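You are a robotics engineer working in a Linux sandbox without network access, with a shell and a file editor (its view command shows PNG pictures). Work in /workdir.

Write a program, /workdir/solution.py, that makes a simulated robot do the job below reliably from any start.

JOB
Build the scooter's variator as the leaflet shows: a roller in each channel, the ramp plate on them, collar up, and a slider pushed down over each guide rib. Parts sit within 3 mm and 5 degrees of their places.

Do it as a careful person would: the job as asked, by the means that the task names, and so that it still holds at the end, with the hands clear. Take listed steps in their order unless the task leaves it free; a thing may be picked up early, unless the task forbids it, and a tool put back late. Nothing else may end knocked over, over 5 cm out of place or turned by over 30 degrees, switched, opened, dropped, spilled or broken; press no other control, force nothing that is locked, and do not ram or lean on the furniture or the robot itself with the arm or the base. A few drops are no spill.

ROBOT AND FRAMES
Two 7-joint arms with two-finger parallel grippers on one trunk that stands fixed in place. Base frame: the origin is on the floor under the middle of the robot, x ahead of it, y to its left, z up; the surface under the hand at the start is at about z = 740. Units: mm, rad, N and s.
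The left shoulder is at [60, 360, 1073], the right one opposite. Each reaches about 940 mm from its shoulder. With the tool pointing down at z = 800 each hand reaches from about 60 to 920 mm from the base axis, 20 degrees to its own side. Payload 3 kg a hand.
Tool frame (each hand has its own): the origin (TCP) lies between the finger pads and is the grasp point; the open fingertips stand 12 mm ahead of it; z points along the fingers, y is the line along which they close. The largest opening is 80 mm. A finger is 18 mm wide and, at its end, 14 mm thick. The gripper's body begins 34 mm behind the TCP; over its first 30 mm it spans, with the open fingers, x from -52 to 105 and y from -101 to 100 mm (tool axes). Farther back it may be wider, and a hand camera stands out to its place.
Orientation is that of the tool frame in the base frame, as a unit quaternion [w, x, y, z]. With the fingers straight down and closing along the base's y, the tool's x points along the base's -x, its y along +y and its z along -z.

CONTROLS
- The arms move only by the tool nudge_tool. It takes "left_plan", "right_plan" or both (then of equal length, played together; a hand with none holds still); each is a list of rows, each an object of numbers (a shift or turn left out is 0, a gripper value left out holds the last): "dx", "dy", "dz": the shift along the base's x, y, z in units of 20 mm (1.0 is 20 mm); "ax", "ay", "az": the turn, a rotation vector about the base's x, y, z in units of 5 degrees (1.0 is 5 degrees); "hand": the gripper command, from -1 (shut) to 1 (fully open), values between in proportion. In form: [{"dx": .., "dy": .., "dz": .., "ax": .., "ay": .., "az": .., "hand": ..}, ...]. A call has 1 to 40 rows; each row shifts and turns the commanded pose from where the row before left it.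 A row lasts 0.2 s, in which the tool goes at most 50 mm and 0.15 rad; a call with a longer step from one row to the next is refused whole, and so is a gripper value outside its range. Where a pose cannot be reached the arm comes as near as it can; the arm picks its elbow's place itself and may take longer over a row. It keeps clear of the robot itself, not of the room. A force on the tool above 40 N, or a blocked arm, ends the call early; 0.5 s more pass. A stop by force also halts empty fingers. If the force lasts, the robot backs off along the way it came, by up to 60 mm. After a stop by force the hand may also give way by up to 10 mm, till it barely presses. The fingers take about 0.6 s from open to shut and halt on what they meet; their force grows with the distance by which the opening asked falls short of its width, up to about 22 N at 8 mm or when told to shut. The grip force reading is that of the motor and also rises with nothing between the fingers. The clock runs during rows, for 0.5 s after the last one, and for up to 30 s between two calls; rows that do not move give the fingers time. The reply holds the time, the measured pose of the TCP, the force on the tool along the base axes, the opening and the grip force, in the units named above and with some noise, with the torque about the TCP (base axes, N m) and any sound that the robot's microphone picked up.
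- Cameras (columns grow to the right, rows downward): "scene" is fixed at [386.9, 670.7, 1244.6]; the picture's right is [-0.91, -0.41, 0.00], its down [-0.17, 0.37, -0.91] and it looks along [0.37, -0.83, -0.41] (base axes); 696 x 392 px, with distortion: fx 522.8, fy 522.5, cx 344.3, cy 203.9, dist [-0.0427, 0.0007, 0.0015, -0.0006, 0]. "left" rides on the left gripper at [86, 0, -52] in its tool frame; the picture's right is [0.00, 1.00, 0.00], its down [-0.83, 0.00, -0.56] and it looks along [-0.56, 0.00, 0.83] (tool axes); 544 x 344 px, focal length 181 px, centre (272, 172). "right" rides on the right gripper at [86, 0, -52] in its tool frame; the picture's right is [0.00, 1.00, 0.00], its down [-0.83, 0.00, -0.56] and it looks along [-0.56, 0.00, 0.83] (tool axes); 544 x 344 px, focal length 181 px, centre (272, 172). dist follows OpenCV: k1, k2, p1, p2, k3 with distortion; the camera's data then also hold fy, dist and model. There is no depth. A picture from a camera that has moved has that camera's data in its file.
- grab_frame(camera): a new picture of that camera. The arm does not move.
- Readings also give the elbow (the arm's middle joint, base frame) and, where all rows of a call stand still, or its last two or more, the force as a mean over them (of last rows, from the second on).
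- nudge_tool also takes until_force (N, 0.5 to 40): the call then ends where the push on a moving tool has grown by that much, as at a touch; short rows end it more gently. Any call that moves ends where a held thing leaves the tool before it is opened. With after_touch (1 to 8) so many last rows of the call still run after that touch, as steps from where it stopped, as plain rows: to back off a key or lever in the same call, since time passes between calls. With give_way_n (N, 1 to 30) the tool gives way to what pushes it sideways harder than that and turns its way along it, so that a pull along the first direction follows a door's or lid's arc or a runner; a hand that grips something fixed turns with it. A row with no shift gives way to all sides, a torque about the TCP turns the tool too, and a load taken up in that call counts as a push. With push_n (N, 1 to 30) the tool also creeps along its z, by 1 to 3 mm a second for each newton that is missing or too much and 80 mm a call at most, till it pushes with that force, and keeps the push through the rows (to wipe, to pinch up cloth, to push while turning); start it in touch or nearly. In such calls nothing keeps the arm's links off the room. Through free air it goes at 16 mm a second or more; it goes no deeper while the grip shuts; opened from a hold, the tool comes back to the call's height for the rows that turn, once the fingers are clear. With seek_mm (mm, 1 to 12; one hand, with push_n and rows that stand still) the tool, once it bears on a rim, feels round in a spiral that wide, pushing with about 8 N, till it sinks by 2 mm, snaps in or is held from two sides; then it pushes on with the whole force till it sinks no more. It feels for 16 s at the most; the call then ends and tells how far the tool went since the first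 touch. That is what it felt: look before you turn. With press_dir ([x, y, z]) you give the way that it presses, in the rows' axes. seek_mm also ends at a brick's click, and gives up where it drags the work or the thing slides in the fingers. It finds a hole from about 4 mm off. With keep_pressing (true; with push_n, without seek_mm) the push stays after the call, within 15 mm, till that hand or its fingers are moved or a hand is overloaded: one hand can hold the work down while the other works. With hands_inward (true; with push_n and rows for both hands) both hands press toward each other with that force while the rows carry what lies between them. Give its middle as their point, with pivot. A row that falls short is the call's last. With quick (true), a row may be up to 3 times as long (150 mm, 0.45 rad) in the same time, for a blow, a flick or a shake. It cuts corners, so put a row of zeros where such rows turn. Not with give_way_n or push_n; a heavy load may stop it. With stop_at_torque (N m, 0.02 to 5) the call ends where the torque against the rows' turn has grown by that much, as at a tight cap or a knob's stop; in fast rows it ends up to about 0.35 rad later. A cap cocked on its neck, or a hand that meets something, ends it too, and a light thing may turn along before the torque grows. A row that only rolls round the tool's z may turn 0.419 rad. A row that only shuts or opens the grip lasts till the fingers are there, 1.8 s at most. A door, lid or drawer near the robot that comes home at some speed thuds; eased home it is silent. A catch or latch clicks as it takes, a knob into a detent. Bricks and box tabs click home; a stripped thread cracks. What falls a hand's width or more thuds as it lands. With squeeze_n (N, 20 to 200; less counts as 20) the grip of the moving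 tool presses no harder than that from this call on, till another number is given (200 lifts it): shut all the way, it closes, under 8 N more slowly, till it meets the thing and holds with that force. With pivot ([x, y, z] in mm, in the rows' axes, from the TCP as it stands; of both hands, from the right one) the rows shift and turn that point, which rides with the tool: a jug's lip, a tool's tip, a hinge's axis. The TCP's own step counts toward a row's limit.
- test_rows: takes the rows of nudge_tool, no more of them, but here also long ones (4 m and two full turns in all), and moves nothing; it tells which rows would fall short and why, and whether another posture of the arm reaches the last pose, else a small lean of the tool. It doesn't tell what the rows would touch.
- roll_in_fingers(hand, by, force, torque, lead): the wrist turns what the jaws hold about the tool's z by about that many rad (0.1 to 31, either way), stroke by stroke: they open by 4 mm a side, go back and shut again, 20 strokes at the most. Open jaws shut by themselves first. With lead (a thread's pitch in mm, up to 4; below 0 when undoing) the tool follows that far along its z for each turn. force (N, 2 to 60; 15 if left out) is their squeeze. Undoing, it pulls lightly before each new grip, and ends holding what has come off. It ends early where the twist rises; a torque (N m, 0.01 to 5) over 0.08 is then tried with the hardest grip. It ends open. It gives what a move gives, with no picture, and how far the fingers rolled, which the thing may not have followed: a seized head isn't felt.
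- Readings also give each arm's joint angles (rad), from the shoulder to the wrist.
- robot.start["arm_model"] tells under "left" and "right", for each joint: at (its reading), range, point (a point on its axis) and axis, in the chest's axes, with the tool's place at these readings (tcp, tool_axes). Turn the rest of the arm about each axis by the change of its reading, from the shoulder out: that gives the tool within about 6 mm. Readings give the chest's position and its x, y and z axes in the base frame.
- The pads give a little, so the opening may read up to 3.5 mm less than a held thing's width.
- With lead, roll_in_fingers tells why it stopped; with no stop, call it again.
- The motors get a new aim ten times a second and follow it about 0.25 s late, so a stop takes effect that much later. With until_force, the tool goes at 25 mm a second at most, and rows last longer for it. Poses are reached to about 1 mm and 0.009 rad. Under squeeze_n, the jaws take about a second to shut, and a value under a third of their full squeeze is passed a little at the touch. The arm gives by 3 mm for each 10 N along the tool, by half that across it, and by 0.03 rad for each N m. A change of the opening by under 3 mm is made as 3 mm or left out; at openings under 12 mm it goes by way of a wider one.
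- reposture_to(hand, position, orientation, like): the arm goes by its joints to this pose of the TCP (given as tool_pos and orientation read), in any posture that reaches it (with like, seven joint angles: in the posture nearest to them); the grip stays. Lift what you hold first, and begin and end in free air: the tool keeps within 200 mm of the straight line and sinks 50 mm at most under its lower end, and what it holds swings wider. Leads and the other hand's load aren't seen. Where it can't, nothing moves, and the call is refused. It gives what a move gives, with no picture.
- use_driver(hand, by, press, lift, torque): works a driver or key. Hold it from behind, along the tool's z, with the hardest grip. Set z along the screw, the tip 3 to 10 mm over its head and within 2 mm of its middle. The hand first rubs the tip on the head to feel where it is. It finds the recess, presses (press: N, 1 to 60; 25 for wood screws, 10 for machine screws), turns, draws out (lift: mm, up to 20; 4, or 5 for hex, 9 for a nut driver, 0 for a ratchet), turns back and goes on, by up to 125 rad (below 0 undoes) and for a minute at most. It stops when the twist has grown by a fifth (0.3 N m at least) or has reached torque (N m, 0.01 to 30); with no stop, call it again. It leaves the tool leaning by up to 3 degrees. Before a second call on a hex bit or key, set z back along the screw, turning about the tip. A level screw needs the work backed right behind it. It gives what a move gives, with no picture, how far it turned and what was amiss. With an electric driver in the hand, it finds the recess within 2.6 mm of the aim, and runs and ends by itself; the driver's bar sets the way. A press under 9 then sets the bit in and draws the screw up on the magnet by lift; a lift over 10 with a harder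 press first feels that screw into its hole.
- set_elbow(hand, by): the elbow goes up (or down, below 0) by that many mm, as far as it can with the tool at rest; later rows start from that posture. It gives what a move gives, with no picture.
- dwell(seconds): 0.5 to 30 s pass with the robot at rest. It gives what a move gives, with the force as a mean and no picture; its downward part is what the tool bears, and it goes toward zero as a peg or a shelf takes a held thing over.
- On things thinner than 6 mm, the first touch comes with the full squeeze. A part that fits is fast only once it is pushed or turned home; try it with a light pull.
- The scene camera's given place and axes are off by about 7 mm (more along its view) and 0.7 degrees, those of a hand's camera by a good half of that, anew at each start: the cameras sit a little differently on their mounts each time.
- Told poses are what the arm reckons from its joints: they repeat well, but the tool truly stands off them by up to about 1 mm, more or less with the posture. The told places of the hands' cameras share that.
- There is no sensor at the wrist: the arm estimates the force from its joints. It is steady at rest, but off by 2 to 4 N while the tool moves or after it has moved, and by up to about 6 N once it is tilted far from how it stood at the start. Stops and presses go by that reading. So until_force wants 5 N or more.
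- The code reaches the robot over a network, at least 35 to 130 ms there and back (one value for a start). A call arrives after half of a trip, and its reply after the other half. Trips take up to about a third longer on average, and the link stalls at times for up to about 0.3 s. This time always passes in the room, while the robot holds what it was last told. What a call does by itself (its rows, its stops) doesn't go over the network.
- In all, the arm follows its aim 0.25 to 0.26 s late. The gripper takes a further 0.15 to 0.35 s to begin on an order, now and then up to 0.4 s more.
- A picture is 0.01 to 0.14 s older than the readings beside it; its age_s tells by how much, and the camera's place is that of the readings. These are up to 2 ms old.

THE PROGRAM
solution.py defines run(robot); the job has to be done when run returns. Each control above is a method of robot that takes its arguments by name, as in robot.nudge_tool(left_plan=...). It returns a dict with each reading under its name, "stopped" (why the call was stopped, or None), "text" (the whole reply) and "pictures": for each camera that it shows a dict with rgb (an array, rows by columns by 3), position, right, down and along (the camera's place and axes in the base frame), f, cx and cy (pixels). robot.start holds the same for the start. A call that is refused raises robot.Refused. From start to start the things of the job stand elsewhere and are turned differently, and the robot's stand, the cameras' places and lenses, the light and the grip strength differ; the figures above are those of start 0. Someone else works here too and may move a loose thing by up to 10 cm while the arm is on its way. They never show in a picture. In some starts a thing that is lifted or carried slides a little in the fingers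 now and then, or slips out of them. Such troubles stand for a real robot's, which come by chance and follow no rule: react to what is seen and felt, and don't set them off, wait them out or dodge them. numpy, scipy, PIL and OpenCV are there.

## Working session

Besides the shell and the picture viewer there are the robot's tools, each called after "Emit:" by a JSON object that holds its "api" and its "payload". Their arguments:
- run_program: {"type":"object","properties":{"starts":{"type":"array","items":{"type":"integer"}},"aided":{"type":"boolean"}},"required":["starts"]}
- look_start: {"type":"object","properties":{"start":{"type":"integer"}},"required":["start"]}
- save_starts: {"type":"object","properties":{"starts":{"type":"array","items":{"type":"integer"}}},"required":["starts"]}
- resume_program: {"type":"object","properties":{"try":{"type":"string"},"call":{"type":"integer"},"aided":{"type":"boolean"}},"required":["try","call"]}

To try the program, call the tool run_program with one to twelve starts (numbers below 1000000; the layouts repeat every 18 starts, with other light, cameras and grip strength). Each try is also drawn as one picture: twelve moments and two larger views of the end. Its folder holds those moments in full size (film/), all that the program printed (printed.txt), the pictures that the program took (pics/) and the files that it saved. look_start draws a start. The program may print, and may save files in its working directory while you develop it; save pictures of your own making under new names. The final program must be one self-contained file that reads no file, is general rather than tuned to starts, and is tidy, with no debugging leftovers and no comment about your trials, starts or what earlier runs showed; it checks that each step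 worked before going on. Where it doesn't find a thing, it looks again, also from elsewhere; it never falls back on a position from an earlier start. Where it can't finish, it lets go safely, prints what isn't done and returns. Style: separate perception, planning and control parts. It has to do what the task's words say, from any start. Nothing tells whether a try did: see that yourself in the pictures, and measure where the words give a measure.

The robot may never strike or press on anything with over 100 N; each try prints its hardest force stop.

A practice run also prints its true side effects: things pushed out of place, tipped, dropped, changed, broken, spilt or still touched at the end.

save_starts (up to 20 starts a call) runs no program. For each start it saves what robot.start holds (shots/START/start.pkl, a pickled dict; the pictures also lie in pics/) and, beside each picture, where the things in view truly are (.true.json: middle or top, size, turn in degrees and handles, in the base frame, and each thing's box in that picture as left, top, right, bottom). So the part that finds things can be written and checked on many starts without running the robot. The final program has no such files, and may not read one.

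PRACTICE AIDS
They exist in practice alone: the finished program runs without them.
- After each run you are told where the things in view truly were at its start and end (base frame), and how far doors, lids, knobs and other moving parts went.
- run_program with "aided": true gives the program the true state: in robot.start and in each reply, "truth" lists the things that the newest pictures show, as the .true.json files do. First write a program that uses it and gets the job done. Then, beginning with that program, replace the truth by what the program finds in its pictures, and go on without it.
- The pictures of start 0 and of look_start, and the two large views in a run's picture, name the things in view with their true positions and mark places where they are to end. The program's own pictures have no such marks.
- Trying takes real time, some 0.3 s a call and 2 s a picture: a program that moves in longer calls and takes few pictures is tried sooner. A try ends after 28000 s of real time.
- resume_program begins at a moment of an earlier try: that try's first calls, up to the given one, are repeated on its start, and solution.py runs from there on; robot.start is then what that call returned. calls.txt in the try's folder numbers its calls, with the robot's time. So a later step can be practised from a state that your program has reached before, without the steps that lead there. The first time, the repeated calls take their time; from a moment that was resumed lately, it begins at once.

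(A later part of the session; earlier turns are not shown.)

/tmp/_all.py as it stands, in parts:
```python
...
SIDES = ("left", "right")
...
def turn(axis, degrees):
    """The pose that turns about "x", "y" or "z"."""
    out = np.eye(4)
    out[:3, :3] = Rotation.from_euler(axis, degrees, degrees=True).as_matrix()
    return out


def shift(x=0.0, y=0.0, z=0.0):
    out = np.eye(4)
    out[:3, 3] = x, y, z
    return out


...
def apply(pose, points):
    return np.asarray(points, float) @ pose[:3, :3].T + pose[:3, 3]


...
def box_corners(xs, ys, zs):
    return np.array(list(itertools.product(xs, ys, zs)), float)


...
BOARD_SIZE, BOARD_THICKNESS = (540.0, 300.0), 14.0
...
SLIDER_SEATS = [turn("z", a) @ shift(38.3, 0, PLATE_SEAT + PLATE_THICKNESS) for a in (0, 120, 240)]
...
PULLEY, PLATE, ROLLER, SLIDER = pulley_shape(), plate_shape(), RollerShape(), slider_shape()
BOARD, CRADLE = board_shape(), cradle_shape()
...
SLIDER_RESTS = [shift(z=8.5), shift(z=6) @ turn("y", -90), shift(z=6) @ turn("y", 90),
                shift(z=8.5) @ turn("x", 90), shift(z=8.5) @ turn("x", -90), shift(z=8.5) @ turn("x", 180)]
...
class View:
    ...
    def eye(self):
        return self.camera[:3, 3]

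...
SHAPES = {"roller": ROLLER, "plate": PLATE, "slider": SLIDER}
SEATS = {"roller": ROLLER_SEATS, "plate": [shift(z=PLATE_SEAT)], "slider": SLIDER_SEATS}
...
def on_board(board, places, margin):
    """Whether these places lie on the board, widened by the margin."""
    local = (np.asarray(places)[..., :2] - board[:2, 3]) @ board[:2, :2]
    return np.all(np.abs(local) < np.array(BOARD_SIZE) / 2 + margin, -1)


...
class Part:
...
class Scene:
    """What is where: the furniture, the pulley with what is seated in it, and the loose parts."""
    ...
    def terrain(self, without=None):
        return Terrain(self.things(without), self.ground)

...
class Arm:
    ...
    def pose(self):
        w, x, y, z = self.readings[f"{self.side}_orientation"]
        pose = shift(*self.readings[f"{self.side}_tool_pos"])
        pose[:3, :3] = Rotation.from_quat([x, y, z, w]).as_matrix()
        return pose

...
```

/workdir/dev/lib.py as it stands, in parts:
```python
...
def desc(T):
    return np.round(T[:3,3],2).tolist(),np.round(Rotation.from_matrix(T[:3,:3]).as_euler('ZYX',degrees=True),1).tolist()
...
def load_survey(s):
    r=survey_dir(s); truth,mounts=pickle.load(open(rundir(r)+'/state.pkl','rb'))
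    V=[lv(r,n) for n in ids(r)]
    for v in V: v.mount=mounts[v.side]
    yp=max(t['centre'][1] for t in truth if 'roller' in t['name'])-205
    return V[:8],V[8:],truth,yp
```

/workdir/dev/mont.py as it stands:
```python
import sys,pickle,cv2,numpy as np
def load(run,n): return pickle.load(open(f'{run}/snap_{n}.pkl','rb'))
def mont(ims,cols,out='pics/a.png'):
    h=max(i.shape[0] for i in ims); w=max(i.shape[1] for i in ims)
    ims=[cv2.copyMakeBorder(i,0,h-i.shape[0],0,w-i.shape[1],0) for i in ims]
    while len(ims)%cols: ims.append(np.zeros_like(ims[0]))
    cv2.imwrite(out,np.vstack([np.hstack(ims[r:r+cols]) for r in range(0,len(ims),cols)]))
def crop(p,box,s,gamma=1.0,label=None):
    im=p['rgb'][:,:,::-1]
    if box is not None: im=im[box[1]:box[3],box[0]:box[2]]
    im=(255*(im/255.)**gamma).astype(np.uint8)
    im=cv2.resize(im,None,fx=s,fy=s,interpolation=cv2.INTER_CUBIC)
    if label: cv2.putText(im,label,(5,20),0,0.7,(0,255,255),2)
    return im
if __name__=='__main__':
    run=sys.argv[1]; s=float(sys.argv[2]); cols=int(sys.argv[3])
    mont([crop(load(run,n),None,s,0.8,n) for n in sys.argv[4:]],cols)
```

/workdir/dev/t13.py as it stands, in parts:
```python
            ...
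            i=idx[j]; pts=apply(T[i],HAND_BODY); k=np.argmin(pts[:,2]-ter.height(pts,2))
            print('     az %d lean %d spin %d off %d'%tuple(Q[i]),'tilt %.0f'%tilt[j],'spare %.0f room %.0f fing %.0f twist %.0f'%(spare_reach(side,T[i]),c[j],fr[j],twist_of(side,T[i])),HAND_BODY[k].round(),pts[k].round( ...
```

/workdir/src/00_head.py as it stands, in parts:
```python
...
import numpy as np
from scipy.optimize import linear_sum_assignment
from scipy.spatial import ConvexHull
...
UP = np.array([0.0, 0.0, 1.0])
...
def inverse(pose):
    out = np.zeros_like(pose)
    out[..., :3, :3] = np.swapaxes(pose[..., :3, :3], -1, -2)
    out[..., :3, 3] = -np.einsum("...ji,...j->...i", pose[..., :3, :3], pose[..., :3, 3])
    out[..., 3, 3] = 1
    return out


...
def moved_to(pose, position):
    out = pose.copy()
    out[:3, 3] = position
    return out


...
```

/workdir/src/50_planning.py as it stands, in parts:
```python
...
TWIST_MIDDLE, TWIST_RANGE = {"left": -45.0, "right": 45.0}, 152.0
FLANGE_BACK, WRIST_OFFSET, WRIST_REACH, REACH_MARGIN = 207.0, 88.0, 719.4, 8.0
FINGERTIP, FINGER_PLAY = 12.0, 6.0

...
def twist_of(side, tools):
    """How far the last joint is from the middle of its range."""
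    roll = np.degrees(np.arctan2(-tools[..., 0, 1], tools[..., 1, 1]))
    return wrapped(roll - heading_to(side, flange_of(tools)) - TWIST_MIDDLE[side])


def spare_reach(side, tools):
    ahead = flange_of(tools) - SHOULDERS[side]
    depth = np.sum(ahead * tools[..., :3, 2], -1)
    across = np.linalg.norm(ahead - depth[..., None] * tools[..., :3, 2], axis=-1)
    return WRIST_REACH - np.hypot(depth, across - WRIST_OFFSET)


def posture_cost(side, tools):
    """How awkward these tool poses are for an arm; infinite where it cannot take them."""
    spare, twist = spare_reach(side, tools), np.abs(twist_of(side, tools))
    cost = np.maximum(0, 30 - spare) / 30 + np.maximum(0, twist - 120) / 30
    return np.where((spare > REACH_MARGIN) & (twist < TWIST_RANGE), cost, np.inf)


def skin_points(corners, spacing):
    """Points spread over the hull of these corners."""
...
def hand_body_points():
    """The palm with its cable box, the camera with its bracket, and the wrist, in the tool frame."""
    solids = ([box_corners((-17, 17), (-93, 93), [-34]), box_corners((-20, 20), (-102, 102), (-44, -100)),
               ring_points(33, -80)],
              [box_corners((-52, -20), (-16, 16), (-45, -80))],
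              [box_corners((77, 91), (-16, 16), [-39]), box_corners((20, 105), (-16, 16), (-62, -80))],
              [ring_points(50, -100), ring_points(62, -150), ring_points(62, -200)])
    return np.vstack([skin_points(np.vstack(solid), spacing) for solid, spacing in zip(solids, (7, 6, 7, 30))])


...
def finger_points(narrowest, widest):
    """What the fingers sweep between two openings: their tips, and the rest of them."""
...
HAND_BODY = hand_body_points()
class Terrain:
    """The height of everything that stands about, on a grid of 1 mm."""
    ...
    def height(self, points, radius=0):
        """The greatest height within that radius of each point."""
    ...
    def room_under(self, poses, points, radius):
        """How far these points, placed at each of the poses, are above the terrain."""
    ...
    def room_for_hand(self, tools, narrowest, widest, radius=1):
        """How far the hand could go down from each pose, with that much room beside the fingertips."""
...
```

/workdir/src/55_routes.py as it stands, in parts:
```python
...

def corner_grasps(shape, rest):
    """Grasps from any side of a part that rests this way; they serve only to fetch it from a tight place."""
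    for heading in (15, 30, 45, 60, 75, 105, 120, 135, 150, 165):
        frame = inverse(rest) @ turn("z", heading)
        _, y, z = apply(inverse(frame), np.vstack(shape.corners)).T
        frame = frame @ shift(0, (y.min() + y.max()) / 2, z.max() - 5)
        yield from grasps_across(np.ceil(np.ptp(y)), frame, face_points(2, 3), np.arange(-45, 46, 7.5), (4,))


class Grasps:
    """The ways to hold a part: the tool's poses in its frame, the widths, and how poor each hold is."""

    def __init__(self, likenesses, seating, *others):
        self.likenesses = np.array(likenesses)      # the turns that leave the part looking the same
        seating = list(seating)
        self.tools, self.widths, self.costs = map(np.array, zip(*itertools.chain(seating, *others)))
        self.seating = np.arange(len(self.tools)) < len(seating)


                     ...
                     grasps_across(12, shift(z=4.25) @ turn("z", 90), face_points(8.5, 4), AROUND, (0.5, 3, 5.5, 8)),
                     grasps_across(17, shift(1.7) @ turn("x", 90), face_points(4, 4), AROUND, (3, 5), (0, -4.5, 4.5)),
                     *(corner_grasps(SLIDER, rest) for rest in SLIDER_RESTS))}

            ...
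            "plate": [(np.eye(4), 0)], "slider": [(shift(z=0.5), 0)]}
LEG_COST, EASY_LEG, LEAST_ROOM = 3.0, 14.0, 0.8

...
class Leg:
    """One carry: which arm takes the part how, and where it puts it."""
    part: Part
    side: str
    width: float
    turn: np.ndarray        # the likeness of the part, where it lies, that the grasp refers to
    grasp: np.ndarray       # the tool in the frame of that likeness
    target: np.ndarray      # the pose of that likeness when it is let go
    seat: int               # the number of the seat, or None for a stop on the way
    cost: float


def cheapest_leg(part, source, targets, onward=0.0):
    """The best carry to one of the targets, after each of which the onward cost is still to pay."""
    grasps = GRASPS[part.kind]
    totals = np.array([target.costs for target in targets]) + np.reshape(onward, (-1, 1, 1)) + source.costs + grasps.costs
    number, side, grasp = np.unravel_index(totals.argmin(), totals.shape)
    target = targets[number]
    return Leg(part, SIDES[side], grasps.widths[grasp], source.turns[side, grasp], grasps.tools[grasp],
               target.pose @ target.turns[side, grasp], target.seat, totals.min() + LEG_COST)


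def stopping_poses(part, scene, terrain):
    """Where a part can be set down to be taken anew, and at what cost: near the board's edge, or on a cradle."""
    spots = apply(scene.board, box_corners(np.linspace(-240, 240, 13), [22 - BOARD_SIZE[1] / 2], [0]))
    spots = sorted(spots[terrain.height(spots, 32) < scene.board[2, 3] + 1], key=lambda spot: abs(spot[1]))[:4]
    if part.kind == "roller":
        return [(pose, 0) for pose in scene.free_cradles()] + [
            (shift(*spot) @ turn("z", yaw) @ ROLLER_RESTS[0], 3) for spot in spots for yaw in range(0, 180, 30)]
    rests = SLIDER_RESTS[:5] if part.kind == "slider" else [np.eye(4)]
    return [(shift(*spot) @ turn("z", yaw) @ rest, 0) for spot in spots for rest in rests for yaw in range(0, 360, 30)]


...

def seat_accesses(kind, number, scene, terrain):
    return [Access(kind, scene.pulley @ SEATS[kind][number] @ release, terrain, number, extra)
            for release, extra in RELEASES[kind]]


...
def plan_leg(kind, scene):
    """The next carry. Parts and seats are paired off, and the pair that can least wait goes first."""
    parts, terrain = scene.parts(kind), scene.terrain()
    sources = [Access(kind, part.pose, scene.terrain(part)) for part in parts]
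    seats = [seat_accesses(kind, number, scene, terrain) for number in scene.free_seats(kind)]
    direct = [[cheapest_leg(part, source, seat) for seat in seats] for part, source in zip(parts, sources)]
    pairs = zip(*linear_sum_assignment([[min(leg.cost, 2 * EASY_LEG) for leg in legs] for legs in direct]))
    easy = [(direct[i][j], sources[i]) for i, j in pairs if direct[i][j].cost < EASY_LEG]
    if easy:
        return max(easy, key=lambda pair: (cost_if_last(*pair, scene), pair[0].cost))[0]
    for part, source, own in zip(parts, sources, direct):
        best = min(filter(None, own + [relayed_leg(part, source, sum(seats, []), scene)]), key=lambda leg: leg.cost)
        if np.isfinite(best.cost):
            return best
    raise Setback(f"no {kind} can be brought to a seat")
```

View /workdir/start0/pics/000_scene.png

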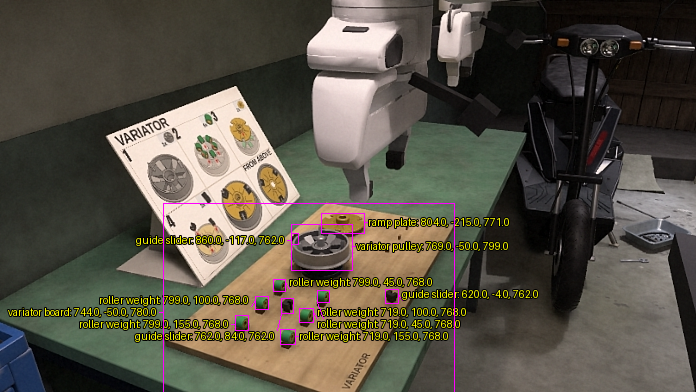

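View /workdir/pics/a.png

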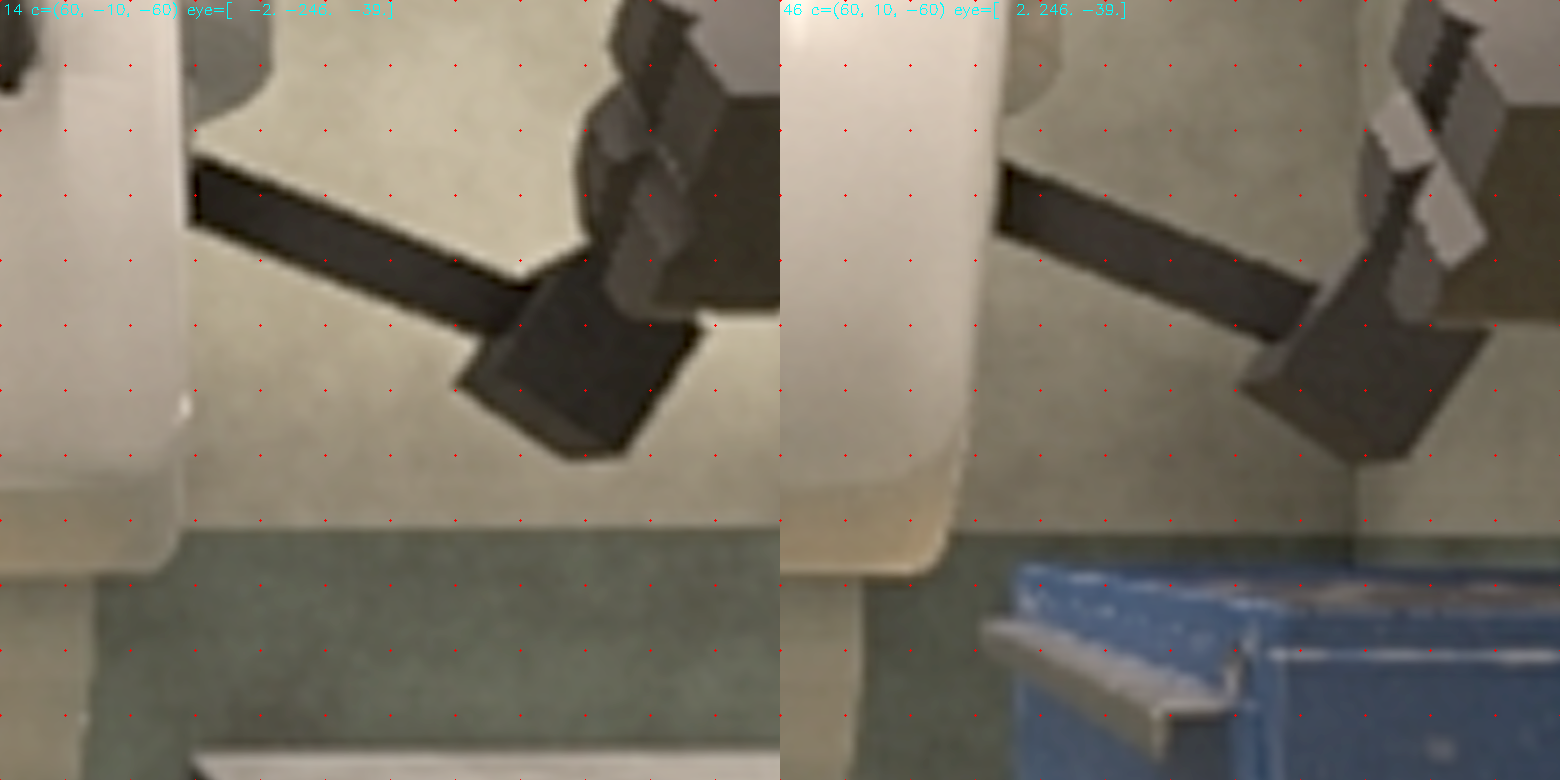

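```bash
cd /workdir; python - <<'E'
import re
p='src/50_planning.py'; s=open(p).read()
s=s.replace("""              [box_corners((77, 91), (-16, 16), [-39]), box_corners((20, 105), (-16, 16), (-62, -80))],
""","""              [box_corners((77, 90), (-16, 16), [-47]), box_corners((60, 105), (-16, 16), (-61, -80))],
              [box_corners([20], (-8, 8), (-82, -96)), box_corners([64], (-8, 8), (-65, -79))],
""").replace("(7, 6, 7, 30)","(7, 6, 7, 7, 30)")
open(p,'w').write(s)
E
cat > dev/t14.py <<'E'
from lib import *
from scipy.ndimage import distance_transform_edt as edt, map_coordinates as mc
from scipy.optimize import differential_evolution as de
rng=np.random.default_rng(0)
for s,p,yaw in ((11,(860,-20),-97),(16,(869,42),-125),(10,(887,-46),-33)):
    V,C,truth,yp=load_survey(s); sc=Scene(V)
    ter=Terrain([(PULLEY,sc.pulley)]+[(CRADLE,shift(x,yp+y,768)@turn('z',90)) for x in (719,799) for y in (95,150,205)],sc.ground)
    o=np.array([650,p[1]-180,735]); g=np.stack(np.meshgrid(np.arange(330)+o[0],np.arange(360)+o[1],indexing='ij'),-1)
    H=ter.height(g); solid=(np.arange(130)+o[2])[None,None]<=H[...,None]
    sd=(edt(~solid)-edt(solid)).astype(np.float32); sd-=.5*np.sign(sd)
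    S=shift(*p,762.5)@turn('z',yaw); P=apply(S,np.vstack([skin_points(c,1.5) for c in SLIDER.corners]))
    body=HAND_BODY[HAND_BODY[:,2]>-105]
    def dist(T,pts):
        q=np.einsum('nij,kj->nki',T[:,:3,:3],pts)+T[:,None,:3,3]-o
        q=np.clip(np.rint(q),0,np.array(sd.shape)-1).astype(int)
        return sd[q[...,0],q[...,1],q[...,2]]
    for side in SIDES:
      for gap in (26,50,80):
        fp=np.vstack(finger_points(gap,gap))[::3]
        def mk(X):
            az,le,sp,dx,dy,dz=X
            T=np.tile(np.eye(4),(len(az),1,1)); T[:,:3,:3]=Rotation.from_euler('ZYZ',np.c_[az,-le,sp],degrees=True).as_matrix()@np.diag([-1.,1,-1])
            T[:,:3,3]=S[:3,3]+[0,0,8.5]-np.einsum('nij,nj->ni',T[:,:3,:3],np.c_[dx,dy,dz]); return T
        def terms(X):
            T=mk(X); L=np.einsum('nji,nkj->nki',T[:,:3,:3],P[None]-T[:,None,:3,3])
            inside=np.minimum(np.minimum(8.8-np.abs(L[...,0]),12-L[...,2]),(18-np.abs(L[...,0])-L[...,2])/1.41)
            cen=inside.max(1); play=gap/2-np.abs(L[...,1]).max(1)
            return np.array([dist(T,body).min(1),dist(T,fp).min(1)+1,spare_reach(side,T),(cen-3)*3+4,(play-2)*3+4,(5-np.abs(X[3]))*3+4])
        def f(X):
            t=terms(X); return -t.min(0)-.002*np.minimum(t,10).sum(0)
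        for spins in ((-90,90),(90,270)):
            r=de(f,[(-100,100),(5,60),spins,(-8,8),(-30,30),(4,12)],vectorized=True,updating='deferred',popsize=20,maxiter=60,seed=1,polish=False,tol=0)
            T=mk(r.x[:,None]); t=terms(r.x[:,None])[:,0]
            print(s,side,gap,'best %.1f'%t.min(),'az %.0f lean %.0f spin %.0f d %.0f %.0f %.0f'%tuple(r.x),'tilt %.0f'%np.degrees(np.arcsin(T[0,2,1])),t.round(1),body[dist(T,body).argmin()].round(),'twist %.0f'%twist_of(side,T[0]),flush=True)
E
cd dev; timeout 560 python -u t14.py
```

```text
11 left 26 best 5.4 az -56 lean 43 spin 37 d 3 -1 12 tilt -24 [5.5 5.5 5.4 6.3 6.  9.5] [ 17.  93. -34.] twist 38
11 left 26 best 5.5 az -52 lean 41 spin 218 d -3 2 12 tilt 24 [5.8 5.5 6.3 6.4 9.9 9.9] [-52.  16. -45.] twist -136
11 left 50 best 4.5 az -59 lean 44 spin 36 d 3 9 12 tilt -24 [ 4.5  4.5  6.9  6.7  9.9 10.8] [ 77. -16. -47.] twist 34
11 left 50 best 4.9 az -58 lean 43 spin 216 d -4 -10 12 tilt 24 [5.7 5.5 4.9 5.2 9.6 6.4] [-17.  31. -34.] twist -145
11 left 80 best 3.5 az -25 lean 29 spin 19 d 3 -30 11 tilt -9 [ 3.6  3.5  4.4  3.8 10.5  9.9] [ 17. -67. -35.] twist 60
11 left 80 best 4.4 az -19 lean 26 spin 198 d -0 29 12 tilt 8 [ 4.5  4.5  4.4  4.9 10.1 18.7] [-52.  16. -56.] twist -113
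11 right 26 best 1.5 az 48 lean 26 spin -64 d 5 2 12 tilt 23 [1.5 6.5 1.6 2.3 6.3 5.1] [ 24. -40. -55.] twist -79
11 right 26 best 2.7 az 23 lean 21 spin 167 d 4 -0 12 tilt -5 [ 2.7 12.5  2.7  5.5 10.8  6.6] [-32. -10. -45.] twist 123
11 right 50 best 1.9 az 52 lean 30 spin -65 d 4 -8 12 tilt 27 [1.9 4.5 2.1 3.7 9.9 7.6] [ 24. -40. -55.] twist -74
11 right 50 best 3.1 az 13 lean 19 spin 169 d 4 -16 12 tilt -4 [ 3.1 11.5  3.1  5.4  3.3  6.5] [-32. -10. -45.] twist 114
11 right 80 best 3.5 az 56 lean 33 spin -60 d 3 -24 12 tilt 29 [ 3.5  3.5  3.7  4.6  3.6 10.3] [ 87.  10. -47.] twist -65
11 right 80 best 4.5 az -2 lean 21 spin 185 d 3 -28 12 tilt 2 [ 4.5 14.5  6.4  4.6 10.9  9.7] [-28.  16. -45.] twist 115
16 left 26 best 1.5 az -67 lean 38 spin 28 d 1 -1 12 tilt -17 [ 1.5  6.5  1.6  7.2 11.6 15.6] [ 17. -46. -35.] twist 15
16 left 26 best 3.5 az -64 lean 40 spin 210 d -5 4 11 tilt 19 [3.5 6.5 3.6 3.6 4.8 4.8] [-17.  52. -34.] twist -161
16 left 50 best -0.5 az -54 lean 36 spin 13 d -1 -10 10 tilt -8 [-0.5  5.5  9.6 11.9 21.3 14.8] [ 17. -46. -35.] twist 17
16 left 50 best 3.5 az -50 lean 29 spin 254 d 3 -10 12 tilt 27 [3.5 3.5 3.6 8.6 3.7 9. ] [-32. -16. -45.] twist -95
16 left 80 best 3.6 az -44 lean 32 spin 15 d 5 -29 10 tilt -8 [ 3.6  9.7  3.9  3.8 10.4  4.1] [ 77. -16. -47.] twist 30
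16 left 80 best 5.0 az -39 lean 28 spin 195 d -2 29 11 tilt 7 [ 5.2  5.5  5.   5.6  8.6 14.5] [-52.  16. -56.] twist -143
16 right 26 best -1.7 az 43 lean 41 spin -10 d -3 1 12 tilt 6 [-1.7  1.9 -1.5  9.9  4.7 10.1] [  3.  46. -34.] twist -32
16 right 26 best -1.1 az 51 lean 51 spin 162 d -3 0 12 tilt -14 [-0.9  4.5 -1.1  7.9  2.1 10. ] [-28. -29. -66.] twist 153
16 right 50 best -1.7 az 36 lean 41 spin -9 d -2 10 12 tilt 6 [-1.7  3.5 -1.6  9.4 12.  13.2] [ 10.  90. -34.] twist -39
16 right 50 best -0.9 az 52 lean 54 spin 161 d -6 2 12 tilt -15 [-0.9 -0.5 -0.7  2.8 32.5  0.6] [-28. -29. -66.] twist 154
16 right 80 best -1.5 az 24 lean 37 spin -6 d -2 27 12 tilt 3 [-1.5  6.5 -1.2  7.9  6.9 14.2] [ 17.  65. -34.] twist -50
16 right 80 best -1.2 az 32 lean 42 spin 168 d 1 -26 11 tilt -8 [-1.2  0.5 -0.7 11.5  9.8 14.7] [-18. -53. -38.] twist 134
10 left 26 best -11.7 az -36 lean 45 spin -23 d -7 6 12 tilt 16 [-11.7   0.5 -11.6   8.7 -10.1  -0.8] [ 24. -58. -56.] twist 17
10 left 26 best -11.5 az -43 lean 47 spin 167 d 8 -6 12 tilt -9 [-11.3   1.5 -11.5  11.3 -10.3  -4.8] [-52.  16. -67.] twist -164
10 left 50 best -10.8 az -48 lean 43 spin -16 d -4 18 12 tilt 11 [-10.8   0.5 -10.6  11.2 -10.5   7.5] [ 23. -72. -52.] twist 9
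10 left 50 best -10.5 az -56 lean 51 spin 176 d 3 -18 12 tilt -3 [-10.5   5.9 -10.4  14.3 -10.2   9.6] [-22.  67. -47.] twist -173
10 left 80 best -9.7 az -54 lean 45 spin -15 d 5 25 12 tilt 11 [-9.7  1.5 -9.7  2.5 13.4  4.6] [ 60. -16. -61.] twist 3
10 left 80 best -9.0 az -62 lean 49 spin 171 d -7 -29 12 tilt -7 [-9.  -0.5 -8.8 -3.5 -1.1 -2.4] [-52.  16. -62.] twist 178
10 right 26 best 6.6 az 45 lean 38 spin -21 d 2 1 12 tilt 13 [ 6.6  9.5  6.6  6.8  6.6 11.7] [ 17.  72. -34.] twist -33
10 right 26 best 6.4 az 43 lean 38 spin 160 d -2 -1 12 tilt -13 [ 6.5  9.   8.1  8.1  6.4 13.1] [-17. -81. -35.] twist 145
10 right 50 best 8.5 az 22 lean 34 spin -11 d 1 9 11 tilt 6 [ 8.5  8.5  9.6  8.7 14.1 17.1] [ 22.  86. -50.] twist -53
10 right 50 best 9.5 az 11 lean 36 spin 174 d -2 -10 9 tilt -4 [ 9.5  9.5  9.5 10.  10.5 11.8] [-25. -64. -59.] twist 119
10 right 80 best 8.6 az 55 lean 41 spin -26 d 3 -23 11 tilt 17 [ 8.7  8.6  9.2  8.8 13.2  9.9] [ 17.  52. -34.] twist -26
10 right 80 best 8.6 az 55 lean 42 spin 154 d -3 24 11 tilt -17 [ 9.1  8.6 10.   8.6 11.   8.8] [-17. -46. -35.] twist 154
```

```bash
cd /workdir; cat dev/e8.py; python -c "import scipy,cv2,numpy,sys;print(scipy.__version__,cv2.__version__,numpy.__version__,sys.version)"; grep -n "" runs/008_start0/trace.txt | sed -n '20,48p;150,215p' | cut -c1-230
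```

```text
BENCH=Shape(10); BENCH.add_solid(box_corners((545,1300),(-900,900),(700,740)))
LEAF=Shape(10); LEAF.add_solid(np.vstack([box_corners((935,1200),(-500,500),[740]),box_corners((1130,1200),(-500,500),[1010])]))
def run(robot):
    robot=SPY[0]=Spy(robot)
    arms={s:Arm(robot,s) for s in SIDES}
    truth={}
    def learn(tr):
        for t in tr: truth[(t['name'],round(t['centre'][0]/5),round(t['centre'][1]/5))]=t
    learn(robot.start['truth'])
    yp=max(t['centre'][1] for t in truth.values() if 'roller' in t['name'])-205
    P=shift(769,yp,754)@turn('z',180)
    R=[shift(x,yp+y,768)@turn('z',90) for x in (719,799) for y in (95,150,205)]
    things=[(PULLEY,P),(PLATE,shift(804,yp-165,764))]+[(ROLLER,r) for r in R]
    ter=Terrain([(BENCH,np.eye(4)),(LEAF,np.eye(4)),(BOARD,shift(744,yp,754)@turn('z',90))]+things)
    def travel(arm,goal):
        for o in arms.values():
            if o is not arm and o.pose[0,3]>460: o.follow(plan_path(o.side,o.aim,tool_pose((440,300*(1 if o.side=='left' else -1),1060),0),ter,[o.gap]))
        arm.follow(plan_path(arm.side,arm.aim,goal,ter,[arm.gap]))
    def at(side,eye,roll,lean):
        travel(arms[side],tool_pose(eye,roll,lean)@shift(*-NOMINAL_MOUNT[:3,3])); v=arms[side].look(); learn(robot.truth); return v
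    V={s:[] for s in SIDES}
    V['left'].append(at('left',(600,170,1060),0,-15))
    V['right'].append(at('right',(600,-170,1060),0,-15))
    for side in ('right','left'):
        for x,roll,lean in ((634,0,-20),(830,180,-25)):
            for y in (-190,0,190):
                if (yp+y>=0)==(side=='left'): V[side].append(at(side,(x,yp+y,950),roll,lean))
    for s,a in arms.items():
        a.mount,sup=calibrate_mount(V[s]); note('mount',s,desc(inverse(NOMINAL_MOUNT)@a.mount),sup)
    S=[t for t in truth.values() if 'slider' in t['name']]
    ter=Terrain([(SLIDER,shift(*t['centre'])) for t in S],ter)
    for t in S:
        side,pair=plan_looks(np.array(t['centre']),ter,things,{'left':0,'right':0},80)
        note('slider',t)
        for p in pair:
            travel(arms[side],p); arms[side].look()
    pickle.dump((list(truth.values()),{s:a.mount for s,a in arms.items()}),open('state.pkl','wb'))
1.16.1 4.12.0 2.3.5 3.13.15 (main, Aug  5 2026, 12:25:43) [GCC 15.3.0]
20:pulley ([769.0, -49.6, 754.2], [179.9, 0.0, 0.0]) 0.7423305176494011
21:== roller 3 2 ('left', 6.426485621853159, ([-3.0, 0.0, 14.0], [180.0, 0.0, 180.0]))
22:  #23 t32.4 r n13 d[-230.0, -180.0, 160.0]   -> [448.8, -330.6, 999.2] F[-0.9, -0.4, 2.4] gap 40.1 0.1  
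23:  #24 t36.5 l n17 d[349.0, -279.6, -193.7]   -> [799.4, 51.1, 806.3] F[1.2, 0.1, -1.2] gap 40.1 0.1  
24:  #25 t38.1 l n3 d[0.0, 0.0, 0.0] [20.0]  -> [798.2, 51.0, 806.4] F[0.5, 1.5, -1.5] gap 19.9 0.1  
25:  #27 look left [798.2  51.  806.4] roll -90 lean 10 F [ 0.5  1.7 -1.5] gap 19.9
26:found roller ([799.2, 45.3, 768.1], [92.1, -0.0, -0.0]) 0.72
27:  #28 t40.7 l n4 d[0.1, 0.3, -12.9]   -> [799.0, 51.1, 793.1] F[1.6, 1.3, -3.1] gap 19.9 0.1  
28:  #29 t41.7 l n2 d[0.0, 0.0, 0.0]   -> [799.0, 51.1, 793.2] F[1.6, 1.3, -3.0] gap 19.9 0.2  
29:  #30 t43.5 l n6 d[0.0, 0.0, -12.0]  {'until_force': 8} -> [799.0, 50.8, 781.3] F[1.2, -0.3, -2.6] gap 19.9 0.1  
30:  #31 t45.1 l n3 d[0.0, 0.0, 0.0] [0.0]  -> [798.9, 50.7, 781.3] F[1.1, -0.4, -2.4] gap 13.4 21.8  
31:held ([-3.1, 0.2, 13.9], [180.0, 0.1, -180.0]) planned ([-3.0, -0.0, 14.0], [180.0, 0.0, 180.0])
32:  #32 t47.0 l n7 d[0.0, 0.0, 30.0]   -> [799.0, 50.8, 811.5] F[1.3, 1.5, -2.6] gap 13.4 22.5  
33:  #34 look left [799.   50.7 811.3] roll -88 lean 10 F [ 1.3  1.5 -2.7] gap 13.4
34:in hand ([-3.3, -0.4, 13.8], [-179.1, -0.0, -179.6]) 0.54
35:  #35 t52.1 l n16 d[-11.9, -110.8, 30.2]   -> [787.0, -60.2, 841.6] F[2.0, -0.3, -2.0] gap 13.4 21.3  
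36:  #37 look left [787.  -60.1 841.5] roll -30 lean 15 F [ 2.1 -0.3 -1.9] gap 13.4
37:pulley ([769.1, -49.9, 754.4], [-180.0, 0.0, 0.0]) 0.66
38:in hand ([-3.7, 0.2, 13.9], [179.4, 0.0, -178.4]) 0.93
39:  #38 t54.9 l n5 d[0.1, -0.2, -19.9]   -> [787.0, -59.9, 821.1] F[4.1, -1.4, -0.1] gap 13.4 21.5  
40:  #39 t55.9 l n2 d[0.2, -0.3, 0.4]   -> [787.6, -60.7, 822.4] F[4.0, 0.1, -0.4] gap 13.4 21.9  
41:  #41 look left [787.5 -60.8 822.2] roll -30 lean 15 F [ 3.7 -0.3 -0.4] gap 13.4
42:pulley ([769.1, -50.0, 754.8], [-179.9, 0.0, 0.0]) 0.59
43:in hand ([-3.7, 1.4, 13.9], [179.2, 0.0, -178.2]) 0.38
44:  #42 t58.1 l n2 d[-0.1, 0.2, -0.0]   -> [787.5, -60.7, 822.2] F[3.9, -0.3, -0.4] gap 13.4 22.0  
45:  #43 t60.1 l n7 d[0.0, 0.0, -5.0]   -> [787.3, -60.7, 817.1] F[3.6, 0.3, -3.2] gap 13.4 21.9  
46:miss [-0.13 -0.16  0.03]
47:  #44 t61.6 l n3 d[0.0, 0.0, 0.0] [20.0]  -> [787.4, -60.7, 817.2] F[3.6, 0.4, -3.0] gap 20.4 0.1  
48:  #45 t63.6 l n7 d[0.0, 0.0, 30.0]   -> [787.3, -60.0, 846.6] F[0.8, -0.4, -3.4] gap 20.4 0.1  
150:  #132 t174.8 r n2 d[-0.3, -0.4, -0.4]   -> [788.3, -39.3, 825.7] F[1.5, -0.4, 1.0] gap 13.2 22.0  
151:  #133 t176.8 r n7 d[0.0, 0.0, -5.0]   -> [787.4, -39.7, 821.5] F[0.9, 0.2, -0.1] gap 13.2 22.1  
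152:miss [ 0.95  0.14 -0.32]
153:  #134 t178.2 r n3 d[0.0, 0.0, 0.0] [20.0]  -> [787.4, -39.6, 821.5] F[0.9, 0.2, 0.0] gap 20.2 0.1  
154:  #135 t180.2 r n7 d[0.0, 0.0, 30.0]   -> [787.5, -39.4, 851.4] F[0.8, -0.3, 1.7] gap 20.2 0.0  
155:  #137 look right [787.6 -39.4 851.5] roll 30 lean 0 F [ 0.7 -0.2  1.7] gap 20.2
156:seated ([1.3, 0.5, -2.7], [0.6, 0.0, -0.8]) 0.82
157:== roller 0 4 ('right', 7.611820808001408, ([-5.0, 0.0, 16.0], [180.0, 0.0, 180.0]))
158:  #138 t184.8 r n13 d[-69.1, 81.2, -40.9]   -> [718.4, 41.6, 810.2] F[-1.2, -1.6, 1.8] gap 20.2 0.0  
159:  #139 t186.1 r n3 d[0.0, 0.0, 0.0] [20.0]  -> [718.6, 41.5, 810.7] F[-1.7, -1.3, 2.4] gap 20.2 0.0  
160:  #141 look right [718.7  41.5 810.7] roll 90 lean -5 F [-1.7 -1.3  2.4] gap 20.2
161:found roller ([718.3, 44.9, 768.1], [93.0, 0.0, 0.0]) 0.68
162:  #142 t188.7 r n4 d[-0.5, -0.1, -12.9]   -> [718.4, 41.3, 797.8] F[-1.1, -0.8, 3.0] gap 20.2 0.1  
163:  #143 t189.6 r n2 d[0.0, 0.0, 0.0]   -> [718.4, 41.3, 797.8] F[-1.1, -0.8, 3.0] gap 20.2 0.0  
164:  #144 t190.6 r n2 d[0.1, 0.0, -0.8]   -> [718.3, 41.4, 797.0] F[-0.6, -0.1, 3.1] gap 20.2 0.1  
165:  #145 t192.4 r n6 d[0.0, 0.0, -12.0]  {'until_force': 8} -> [718.3, 41.2, 785.1] F[-0.2, 0.1, 1.9] gap 20.2 0.0  
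166:  #146 t194.0 r n3 d[0.0, 0.0, 0.0] [0.0]  -> [718.4, 41.1, 785.4] F[-0.1, -0.6, 2.3] gap 13.2 22.0  
167:held ([-5.4, -0.1, 16.9], [-180.0, 0.2, -180.0]) planned ([-5.0, -0.0, 16.0], [180.0, 0.0, 180.0])
168:  #147 t196.0 r n7 d[0.0, 0.0, 30.0]   -> [717.8, 41.2, 814.7] F[0.4, -1.5, 0.1] gap 13.2 21.5  
169:  #149 look right [717.8  41.2 814.7] roll 93 lean -5 F [ 0.4 -1.5  0. ] gap 13.2
170:in hand ([-6.3, 0.5, 17.0], [179.2, 0.0, -177.5]) 0.85
171:  #150 t199.6 r n9 d[50.3, -69.7, 32.6]   -> [768.5, -28.1, 847.2] F[0.2, -1.3, 0.5] gap 13.2 22.1  
172:  #152 look right [768.4 -28.1 847.2] roll 90 lean -0 F [ 0.2 -1.3  0.5] gap 13.2
173:pulley ([769.1, -50.7, 754.9], [-179.8, 0.0, 0.0]) 0.65
174:in hand ([-6.1, -0.3, 16.9], [-179.1, -0.0, -179.2]) 0.47
175:  #153 t202.4 r n5 d[0.1, -0.2, -19.7]   -> [768.7, -28.2, 827.6] F[1.4, -0.2, 0.2] gap 13.2 21.6  
176:  #154 t203.4 r n2 d[0.2, -0.2, -0.7]   -> [768.7, -28.2, 826.7] F[1.7, -0.2, 0.2] gap 13.0 22.3  
177:  #155 t204.4 r n2 d[0.2, -0.8, -0.1]   -> [768.9, -29.3, 826.8] F[1.9, -0.1, 0.1] gap 13.0 22.1  
178:  #157 look right [768.8 -29.3 826.8] roll 90 lean -0 F [ 1.9 -0.1  0. ] gap 13.0
179:pulley ([768.9, -50.9, 754.8], [-179.8, 0.0, 0.0]) 0.58
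180:in hand ([-8.4, 0.7, 16.8], [179.3, 0.0, -179.8]) 0.55
181:  #158 t206.6 r n2 d[-0.5, 0.8, 0.7]   -> [768.8, -28.1, 827.7] F[1.9, -0.2, 0.4] gap 13.0 22.4  
182:  #159 t207.6 r n2 d[0.0, -0.3, -0.8]   -> [768.5, -28.2, 826.5] F[2.0, 0.2, 0.4] gap 13.0 21.8  
183:  #160 t208.6 r n2 d[0.2, -0.9, -0.1]   -> [769.2, -29.3, 826.5] F[2.0, 0.4, 0.2] gap 13.0 21.2  
184:  #161 t209.6 r n2 d[-0.2, 1.6, -0.1]   -> [768.5, -28.1, 826.6] F[1.7, 0.4, 0.3] gap 13.0 21.6  
185:  #162 t210.5 r n2 d[0.2, -1.2, -0.1]   -> [768.9, -29.1, 826.5] F[1.2, 0.4, 0.5] gap 13.0 22.3  
186:  #163 t212.5 r n7 d[0.0, 0.0, -5.0]   -> [768.9, -29.1, 821.6] F[1.9, -0.4, 0.5] gap 13.0 21.8  
187:miss [ 0.43 -0.09 -0.19]
188:  #164 t214.1 r n3 d[0.0, 0.0, 0.0] [20.0]  -> [768.9, -29.1, 821.7] F[1.7, -0.7, 0.8] gap 19.9 0.1  
189:  #165 t216.2 r n7 d[0.0, 0.0, 30.0]   -> [769.0, -29.1, 851.6] F[-0.6, 0.0, 1.3] gap 19.9 0.0  
190:  #167 look right [768.9 -29.2 851.5] roll 90 lean -0 F [-0.6  0.   1.4] gap 19.9
191:seated ([-0.3, 0.4, -0.0], [-0.6, 0.0, 0.3]) 0.87
192:== plate
193:right 1.8750001343709557 ([0.0, 0.0, 18.0], [-165.0, 0.0, -180.0])
194:  #168 t220.8 r n13 d[35.1, -185.4, -43.4]   -> [803.7, -215.1, 808.6] F[0.0, -0.4, 1.9] gap 19.9 0.2  
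195:  #169 t222.4 r n3 d[0.0, 0.0, 0.0] [34.1]  -> [803.6, -215.1, 808.7] F[-0.1, -0.4, 1.9] gap 34.1 0.1  
196:  #171 look right [ 803.6 -215.1  808.7] roll 115 lean -0 F [-0.1 -0.3  1.9] gap 34.1
197:found plate ([804.0, -215.3, 764.0], [100.1, 0.0, 0.0]) 0.81
198:  #172 t225.0 r n4 d[-0.0, -0.3, -13.0]   -> [803.3, -214.6, 795.7] F[1.6, -0.6, 1.4] gap 34.1 0.1  
199:  #173 t225.9 r n2 d[0.0, 0.0, 0.0]   -> [803.4, -214.7, 795.8] F[1.6, -0.5, 1.4] gap 34.1 0.0  
200:  #174 t226.9 r n2 d[0.3, -0.4, -1.1]   -> [804.2, -216.0, 794.2] F[0.6, -0.9, 1.2] gap 34.1 0.1  
201:  #175 t228.7 r n6 d[0.0, 0.0, -12.0]  {'until_force': 8} -> [804.2, -215.9, 783.0] F[0.9, -0.2, 1.1] gap 34.1 0.1  
202:  #176 t230.3 r n3 d[0.0, 0.0, 0.0] [0.0]  -> [804.3, -215.5, 782.0] F[2.1, -0.5, 1.0] gap 26.9 22.1  
203:held ([-0.3, 0.2, 18.0], [-165.0, -0.0, -180.0]) planned ([-0.0, -0.0, 18.0], [-165.0, 0.0, -180.0])
204:  #177 t232.3 r n7 d[0.0, 0.0, 30.0]   -> [804.4, -216.0, 812.7] F[2.5, -1.0, 0.4] gap 26.9 22.2  
205:  #179 look right [ 804.3 -216.   812.6] roll 115 lean -0 F [ 2.2 -1.  -0.1] gap 26.9
206:in hand ([-0.7, -0.1, 17.8], [-165.0, 0.4, -179.7]) 0.68
207:  #180 t237.0 r n14 d[-35.5, 164.6, 59.5]   -> [768.1, -50.9, 871.9] F[-1.0, -0.6, 1.4] gap 26.9 22.3  
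208:  #182 look right [768.1 -50.9 871.9] roll 76 lean -0 F [-1.  -0.6  1.4] gap 26.9
209:pulley ([769.1, -50.9, 754.3], [-179.8, 0.0, 0.0]) 0.58
210:in hand ([-0.6, 0.0, 17.8], [-165.2, 0.1, -179.8]) 0.57
211:  #183 t240.1 r n6 d[0.2, 0.1, -28.5]   -> [768.5, -50.8, 843.5] F[0.7, -0.6, -0.4] gap 26.9 22.0  
212:  #184 t241.1 r n2 d[0.3, -0.2, -0.9]   -> [768.7, -50.8, 842.2] F[0.6, -0.7, -0.4] gap 26.9 21.8  
213:  #186 look right [768.7 -50.8 842.3] roll 76 lean -0 F [ 0.6 -0.7 -0.4] gap 26.9
214:  #187 t244.4 r n8 d[0.0, 0.0, -13.0]  {'until_force': 8} -> [768.9, -50.8, 828.9] F[0.2, -0.5, -1.0] gap 26.9 21.8  
215:  #188 t247.3 r n13 d[0.0, 0.0, -8.0]  {'until_force': 6} -> [769.1, -50.6, 824.7] F[-0.2, -1.9, 1.8] gap 26.9 21.8 stopped in row 11 (right hand): the force on the tool changed by as much as was asked; the commanded pose now 
```

```bash
cd /workdir; python - <<'E'
import re
def sub(p,a,b,cnt=1):
    s=open(p).read(); assert a in s,(p,a); open(p,'w').write(s.replace(a,b,cnt))
sub('src/00_head.py','from scipy.optimize import linear_sum_assignment','from scipy.optimize import differential_evolution, linear_sum_assignment')
p='src/55_routes.py'; s=open(p).read()
a=s.index('def corner_grasps'); b=s.index('class Grasps')
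s=s[:a]+s[b:]
s=s.replace("""(0, -4.5, 4.5)),
                     *(corner_grasps(SLIDER, rest) for rest in SLIDER_RESTS))}""","(0, -4.5, 4.5)))}")
s=s.replace("""    cost: float

""","""    cost: float
    aside: float = 0.0      # how far the open hand stands off the part, along the closing line

    @property
    def opening(self):
        return min(WIDEST, self.width + FINGER_PLAY + 2 * abs(self.aside))

    @property
    def picking_pose(self):
        return self.part.pose @ self.turn @ self.grasp @ shift(y=self.aside)

""",1)
a=s.index('def stopping_poses'); b=s.index('    if part.kind == "roller":\n        return [(pose, 0)')
s=s[:a]+'''def free_spots(scene, terrain, room):
    """Places along the board's near edge that have this much room around them."""
    spots = apply(scene.board, box_corners(np.linspace(-240, 240, 13), [22 - BOARD_SIZE[1] / 2], [0]))
    return sorted(spots[terrain.height(spots, room) < scene.board[2, 3] + 1], key=lambda spot: abs(spot[1]))


def stopping_poses(part, scene, terrain):
    """Where a part can be set down to be taken anew, and at what cost: near the board's edge, or on a cradle."""
    spots = free_spots(scene, terrain, ROOM_TO_REST[part.kind])[:4]
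'''+s[b:]
s=s.replace("LEG_COST, EASY_LEG, LEAST_ROOM = 3.0, 14.0, 0.8","""ROOM_TO_REST = {"roller": 32, "plate": 52, "slider": 32}
LEG_COST, EASY_LEG, LEAST_ROOM = 3.0, 14.0, 0.8""")
a=s.index('def seat_accesses')
s=s[:a]+'''class TightSpot:
    """The search for any hold at all on a part that none of the usual grasps reaches.

    A choice is the hand's heading, lean and spin, and where the part's top lies in the tool frame.
    """

    CHOICES = ((-100, 100), (0, 55), (-180, 180), (-7, 7), (-30, 30), (0, FINGERTIP))

    def __init__(self, part, scene):
        self.with_part, self.without_part = scene.terrain(), scene.terrain(part)
        solids = SHAPES[part.kind].corners[:1 if part.kind == "plate" else None]
        self.bulk = np.vstack([skin_points(apply(part.pose, corners), 2.5) for corners in solids])
        self.top = np.append(part.pose[:2, 3], self.bulk[:, 2].max())

    def tools(self, choices):
        tools = np.tile(np.eye(4), (choices.shape[1], 1, 1))
        tools[:, :3, :3] = Rotation.from_euler("ZYZ", choices[:3].T * [1, -1, 1], degrees=True).as_matrix() * [-1, 1, -1]
        tools[:, :3, 3] = self.top - np.einsum("nij,jn->ni", tools[:, :3, :3], choices[3:])
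        return tools

    def cost(self, choices, side, opening):
        """Chiefly the least of all the margins, negated; then how deep, level and centred the hold is."""
        tools = self.tools(choices)
        x, y, z = np.einsum("nji,nkj->ink", tools[:, :3, :3], self.bulk - tools[:, None, :3, 3])
        under_pad = np.minimum(FINGERTIP - z - np.maximum(0, np.abs(x) - 6), 2 * (8.8 - np.abs(x)))
        bite = np.min([(under_pad - 2 * np.maximum(0, (s * y).max(1, keepdims=True) - s * y - 1)).max(1)
                       for s in (-1, 1)], 0)
        tips, fingers = finger_points(opening, opening)
        margins = [spare_reach(side, tools), (TWIST_RANGE - np.abs(twist_of(side, tools))) / 2 + 3, 2 * bite - 3,
                   2 * (opening / 2 - np.abs(y).max(1)), self.without_part.room_under(tools, HAND_BODY, 3),
                   self.with_part.room_under(tools, np.vstack([tips, fingers])[::3], 1) + 2,
                   self.without_part.room_under(tools, finger_points(12, opening)[0][::7], 0) + 3]
        flaws = np.maximum(0, 8 - bite) / 4 + np.abs(tools[:, 2, 1]) * 3 + np.abs(choices[3:5]).sum(0) / 20
        return (flaws + choices[1] / 60) / 4 - np.min(margins, 0).clip(max=6) - np.clip(margins, -30, 6).sum(0) / 100

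    def best_hold(self):
        """The arm, the tool's pose, and the least margin that it leaves."""
        holds = [(differential_evolution(self.cost, self.CHOICES, (side, opening), maxiter=50, popsize=20, tol=0,
                                         polish=False, vectorized=True, updating="deferred"), side)
                 for side in SIDES for opening in (40, WIDEST)]
        found, side = min(holds, key=lambda hold: hold[0].fun)
        return side, self.tools(found.x[:, None])[0], -found.fun


def fetching_leg(part, scene):
    """A carry out of a tight spot, if there is one. Where only one finger gets near, it sweeps the part in."""
    spot = TightSpot(part, scene)
    side, tool, margin = spot.best_hold()
    across = apply(inverse(tool), spot.bulk)[:, 1]
    aside = -(across.min() + across.max()) / 2
    grasp = inverse(part.pose) @ tool @ shift(y=-aside)
    depth = part.pose[2, 3] - apply(part.pose, np.vstack(SHAPES[part.kind].corners))[:, 2].min()
    for place in free_spots(scene, spot.without_part, ROOM_TO_REST[part.kind]) if margin > 1 else ():
        target = moved_to(part.pose, place + depth * UP)
        tools = (target @ grasp)[None]
        if np.isfinite(posture_cost(side, tools)) and spot.without_part.room_for_hand(tools, 10, 40, 0) > -3:
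            return Leg(part, side, np.ptp(across), np.eye(4), grasp, target, None, EASY_LEG, aside)
    return None


'''+s[a:]
s=s.replace('''            return best
    raise Setback''','''            return best
    for leg in filter(None, (fetching_leg(part, scene) for part, source in zip(parts, sources)
                             if not on_board(scene.board, part.pose[:3, 3], -30)
                             or part.pose[0, 3] > scene.board[0, 3] - 100 or True)):
        return leg
    raise Setback''')
open(p,'w').write(s)
sub('src/55_routes.py','''(fetching_leg(part, scene) for part, source in zip(parts, sources)
                             if not on_board(scene.board, part.pose[:3, 3], -30)
                             or part.pose[0, 3] > scene.board[0, 3] - 100 or True)):''','''(fetching_leg(part, scene) for part in parts)):''')
sub('src/50_planning.py','FINGERTIP, FINGER_PLAY = 12.0, 6.0','FINGERTIP, FINGER_PLAY, WIDEST = 12.0, 6.0, 80')
E
cat > dev/t15.py <<'E'
from lib import *
import time
for s,p,yaw in ((11,(860,-20),-97),(16,(869,42),-125),(10,(887,-46),-33)):
    V,C,truth,yp=load_survey(s); sc=Scene(V)
    sc.stands=[(CRADLE,shift(x,yp+y,768)@turn('z',90)) for x in (719,799) for y in (95,150,205)]
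    sc.seated={('plate',0):SEATS['plate'][0],**{('slider',i):SLIDER_SEATS[i] for i in (0,1,2)}}
    part=Part('slider',shift(*p,762.5)@turn('z',yaw)); sc.loose=[part]
    for seated in (True,False):
      if not seated: sc.seated={('plate',0):SEATS['plate'][0]}
      for k in range(2):
        t=time.time(); ts=TightSpot(part,sc); side,T,m=ts.best_hold()
        print(s,seated,side,'margin %.1f'%m,np.round(Rotation.from_matrix(T[:3,:3]*[-1,1,-1]).as_euler('ZYZ',degrees=True)),apply(inverse(T),ts.top).round(1),'tilt %.0f'%np.degrees(np.arcsin(T[2,1])),'spare %.1f'%spare_reach(side,T),'%.1fs'%(time.time()-t),flush=True)
    l=fetching_leg(part,sc); print('   ',l and (l.side,l.width,l.aside,l.opening,desc(l.target)))
E
cd dev; timeout 560 python -u t15.py
```

```text
11 True left margin 2.8 [161.  29.  16.] [-3.6 26.9  9. ] tilt 8 spare 3.7 3.5s
11 True left margin 0.3 [ 154.   29. -160.] [  2.7 -29.    8.1] tilt -9 spare 1.8 3.5s
11 False left margin 1.0 [ 157.   31. -163.] [  6.9 -29.8   6.4] tilt -9 spare 1.7 3.4s
11 False left margin 1.1 [143.  33.  28.] [-3.3 11.5  7.7] tilt 15 spare 1.7 3.5s
    ('left', np.float64(13.85487545127761), np.float64(28.89096910048319), np.float64(77.63681365224399), ([615.67, -9.94, 762.01], [-97.0, 0.0, 0.0]))
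16 True left margin 3.5 [144.  29.  13.] [-4.4 29.   6.5] tilt 6 spare 4.0 3.9s
16 True left margin 3.1 [143.  29.  12.] [-4.3 27.7  7. ] tilt 6 spare 3.6 3.7s
16 False left margin 1.8 [136.  29.  17.] [-0.9 29.5  9.3] tilt 8 spare 3.2 3.7s
16 False left margin 2.4 [141.  30.  16.] [-5.1 29.9  7.5] tilt 8 spare 3.9 3.8s
    None
10 True right margin 6.1 [-174.   37.   -1.] [ -1.7 -11.2   2.7] tilt -1 spare 6.1 3.8s
10 True right margin 6.1 [-178.   36.    1.] [  0.1 -14.9   3.9] tilt 1 spare 7.0 3.7s
10 False right margin 6.1 [-174.   37.   -2.] [-2.  -9.7  3.2] tilt -1 spare 6.4 3.8s
10 False right margin 6.1 [-175.   37.   -1.] [-2.2 -8.9  3.4] tilt -1 spare 6.2 3.7s
    ('right', np.float64(21.03820631893707), np.float64(8.726712432475544), np.float64(44.49163118388816), ([616.43, 0.39, 762.89], [-33.0, 0.0, 0.0]))
```

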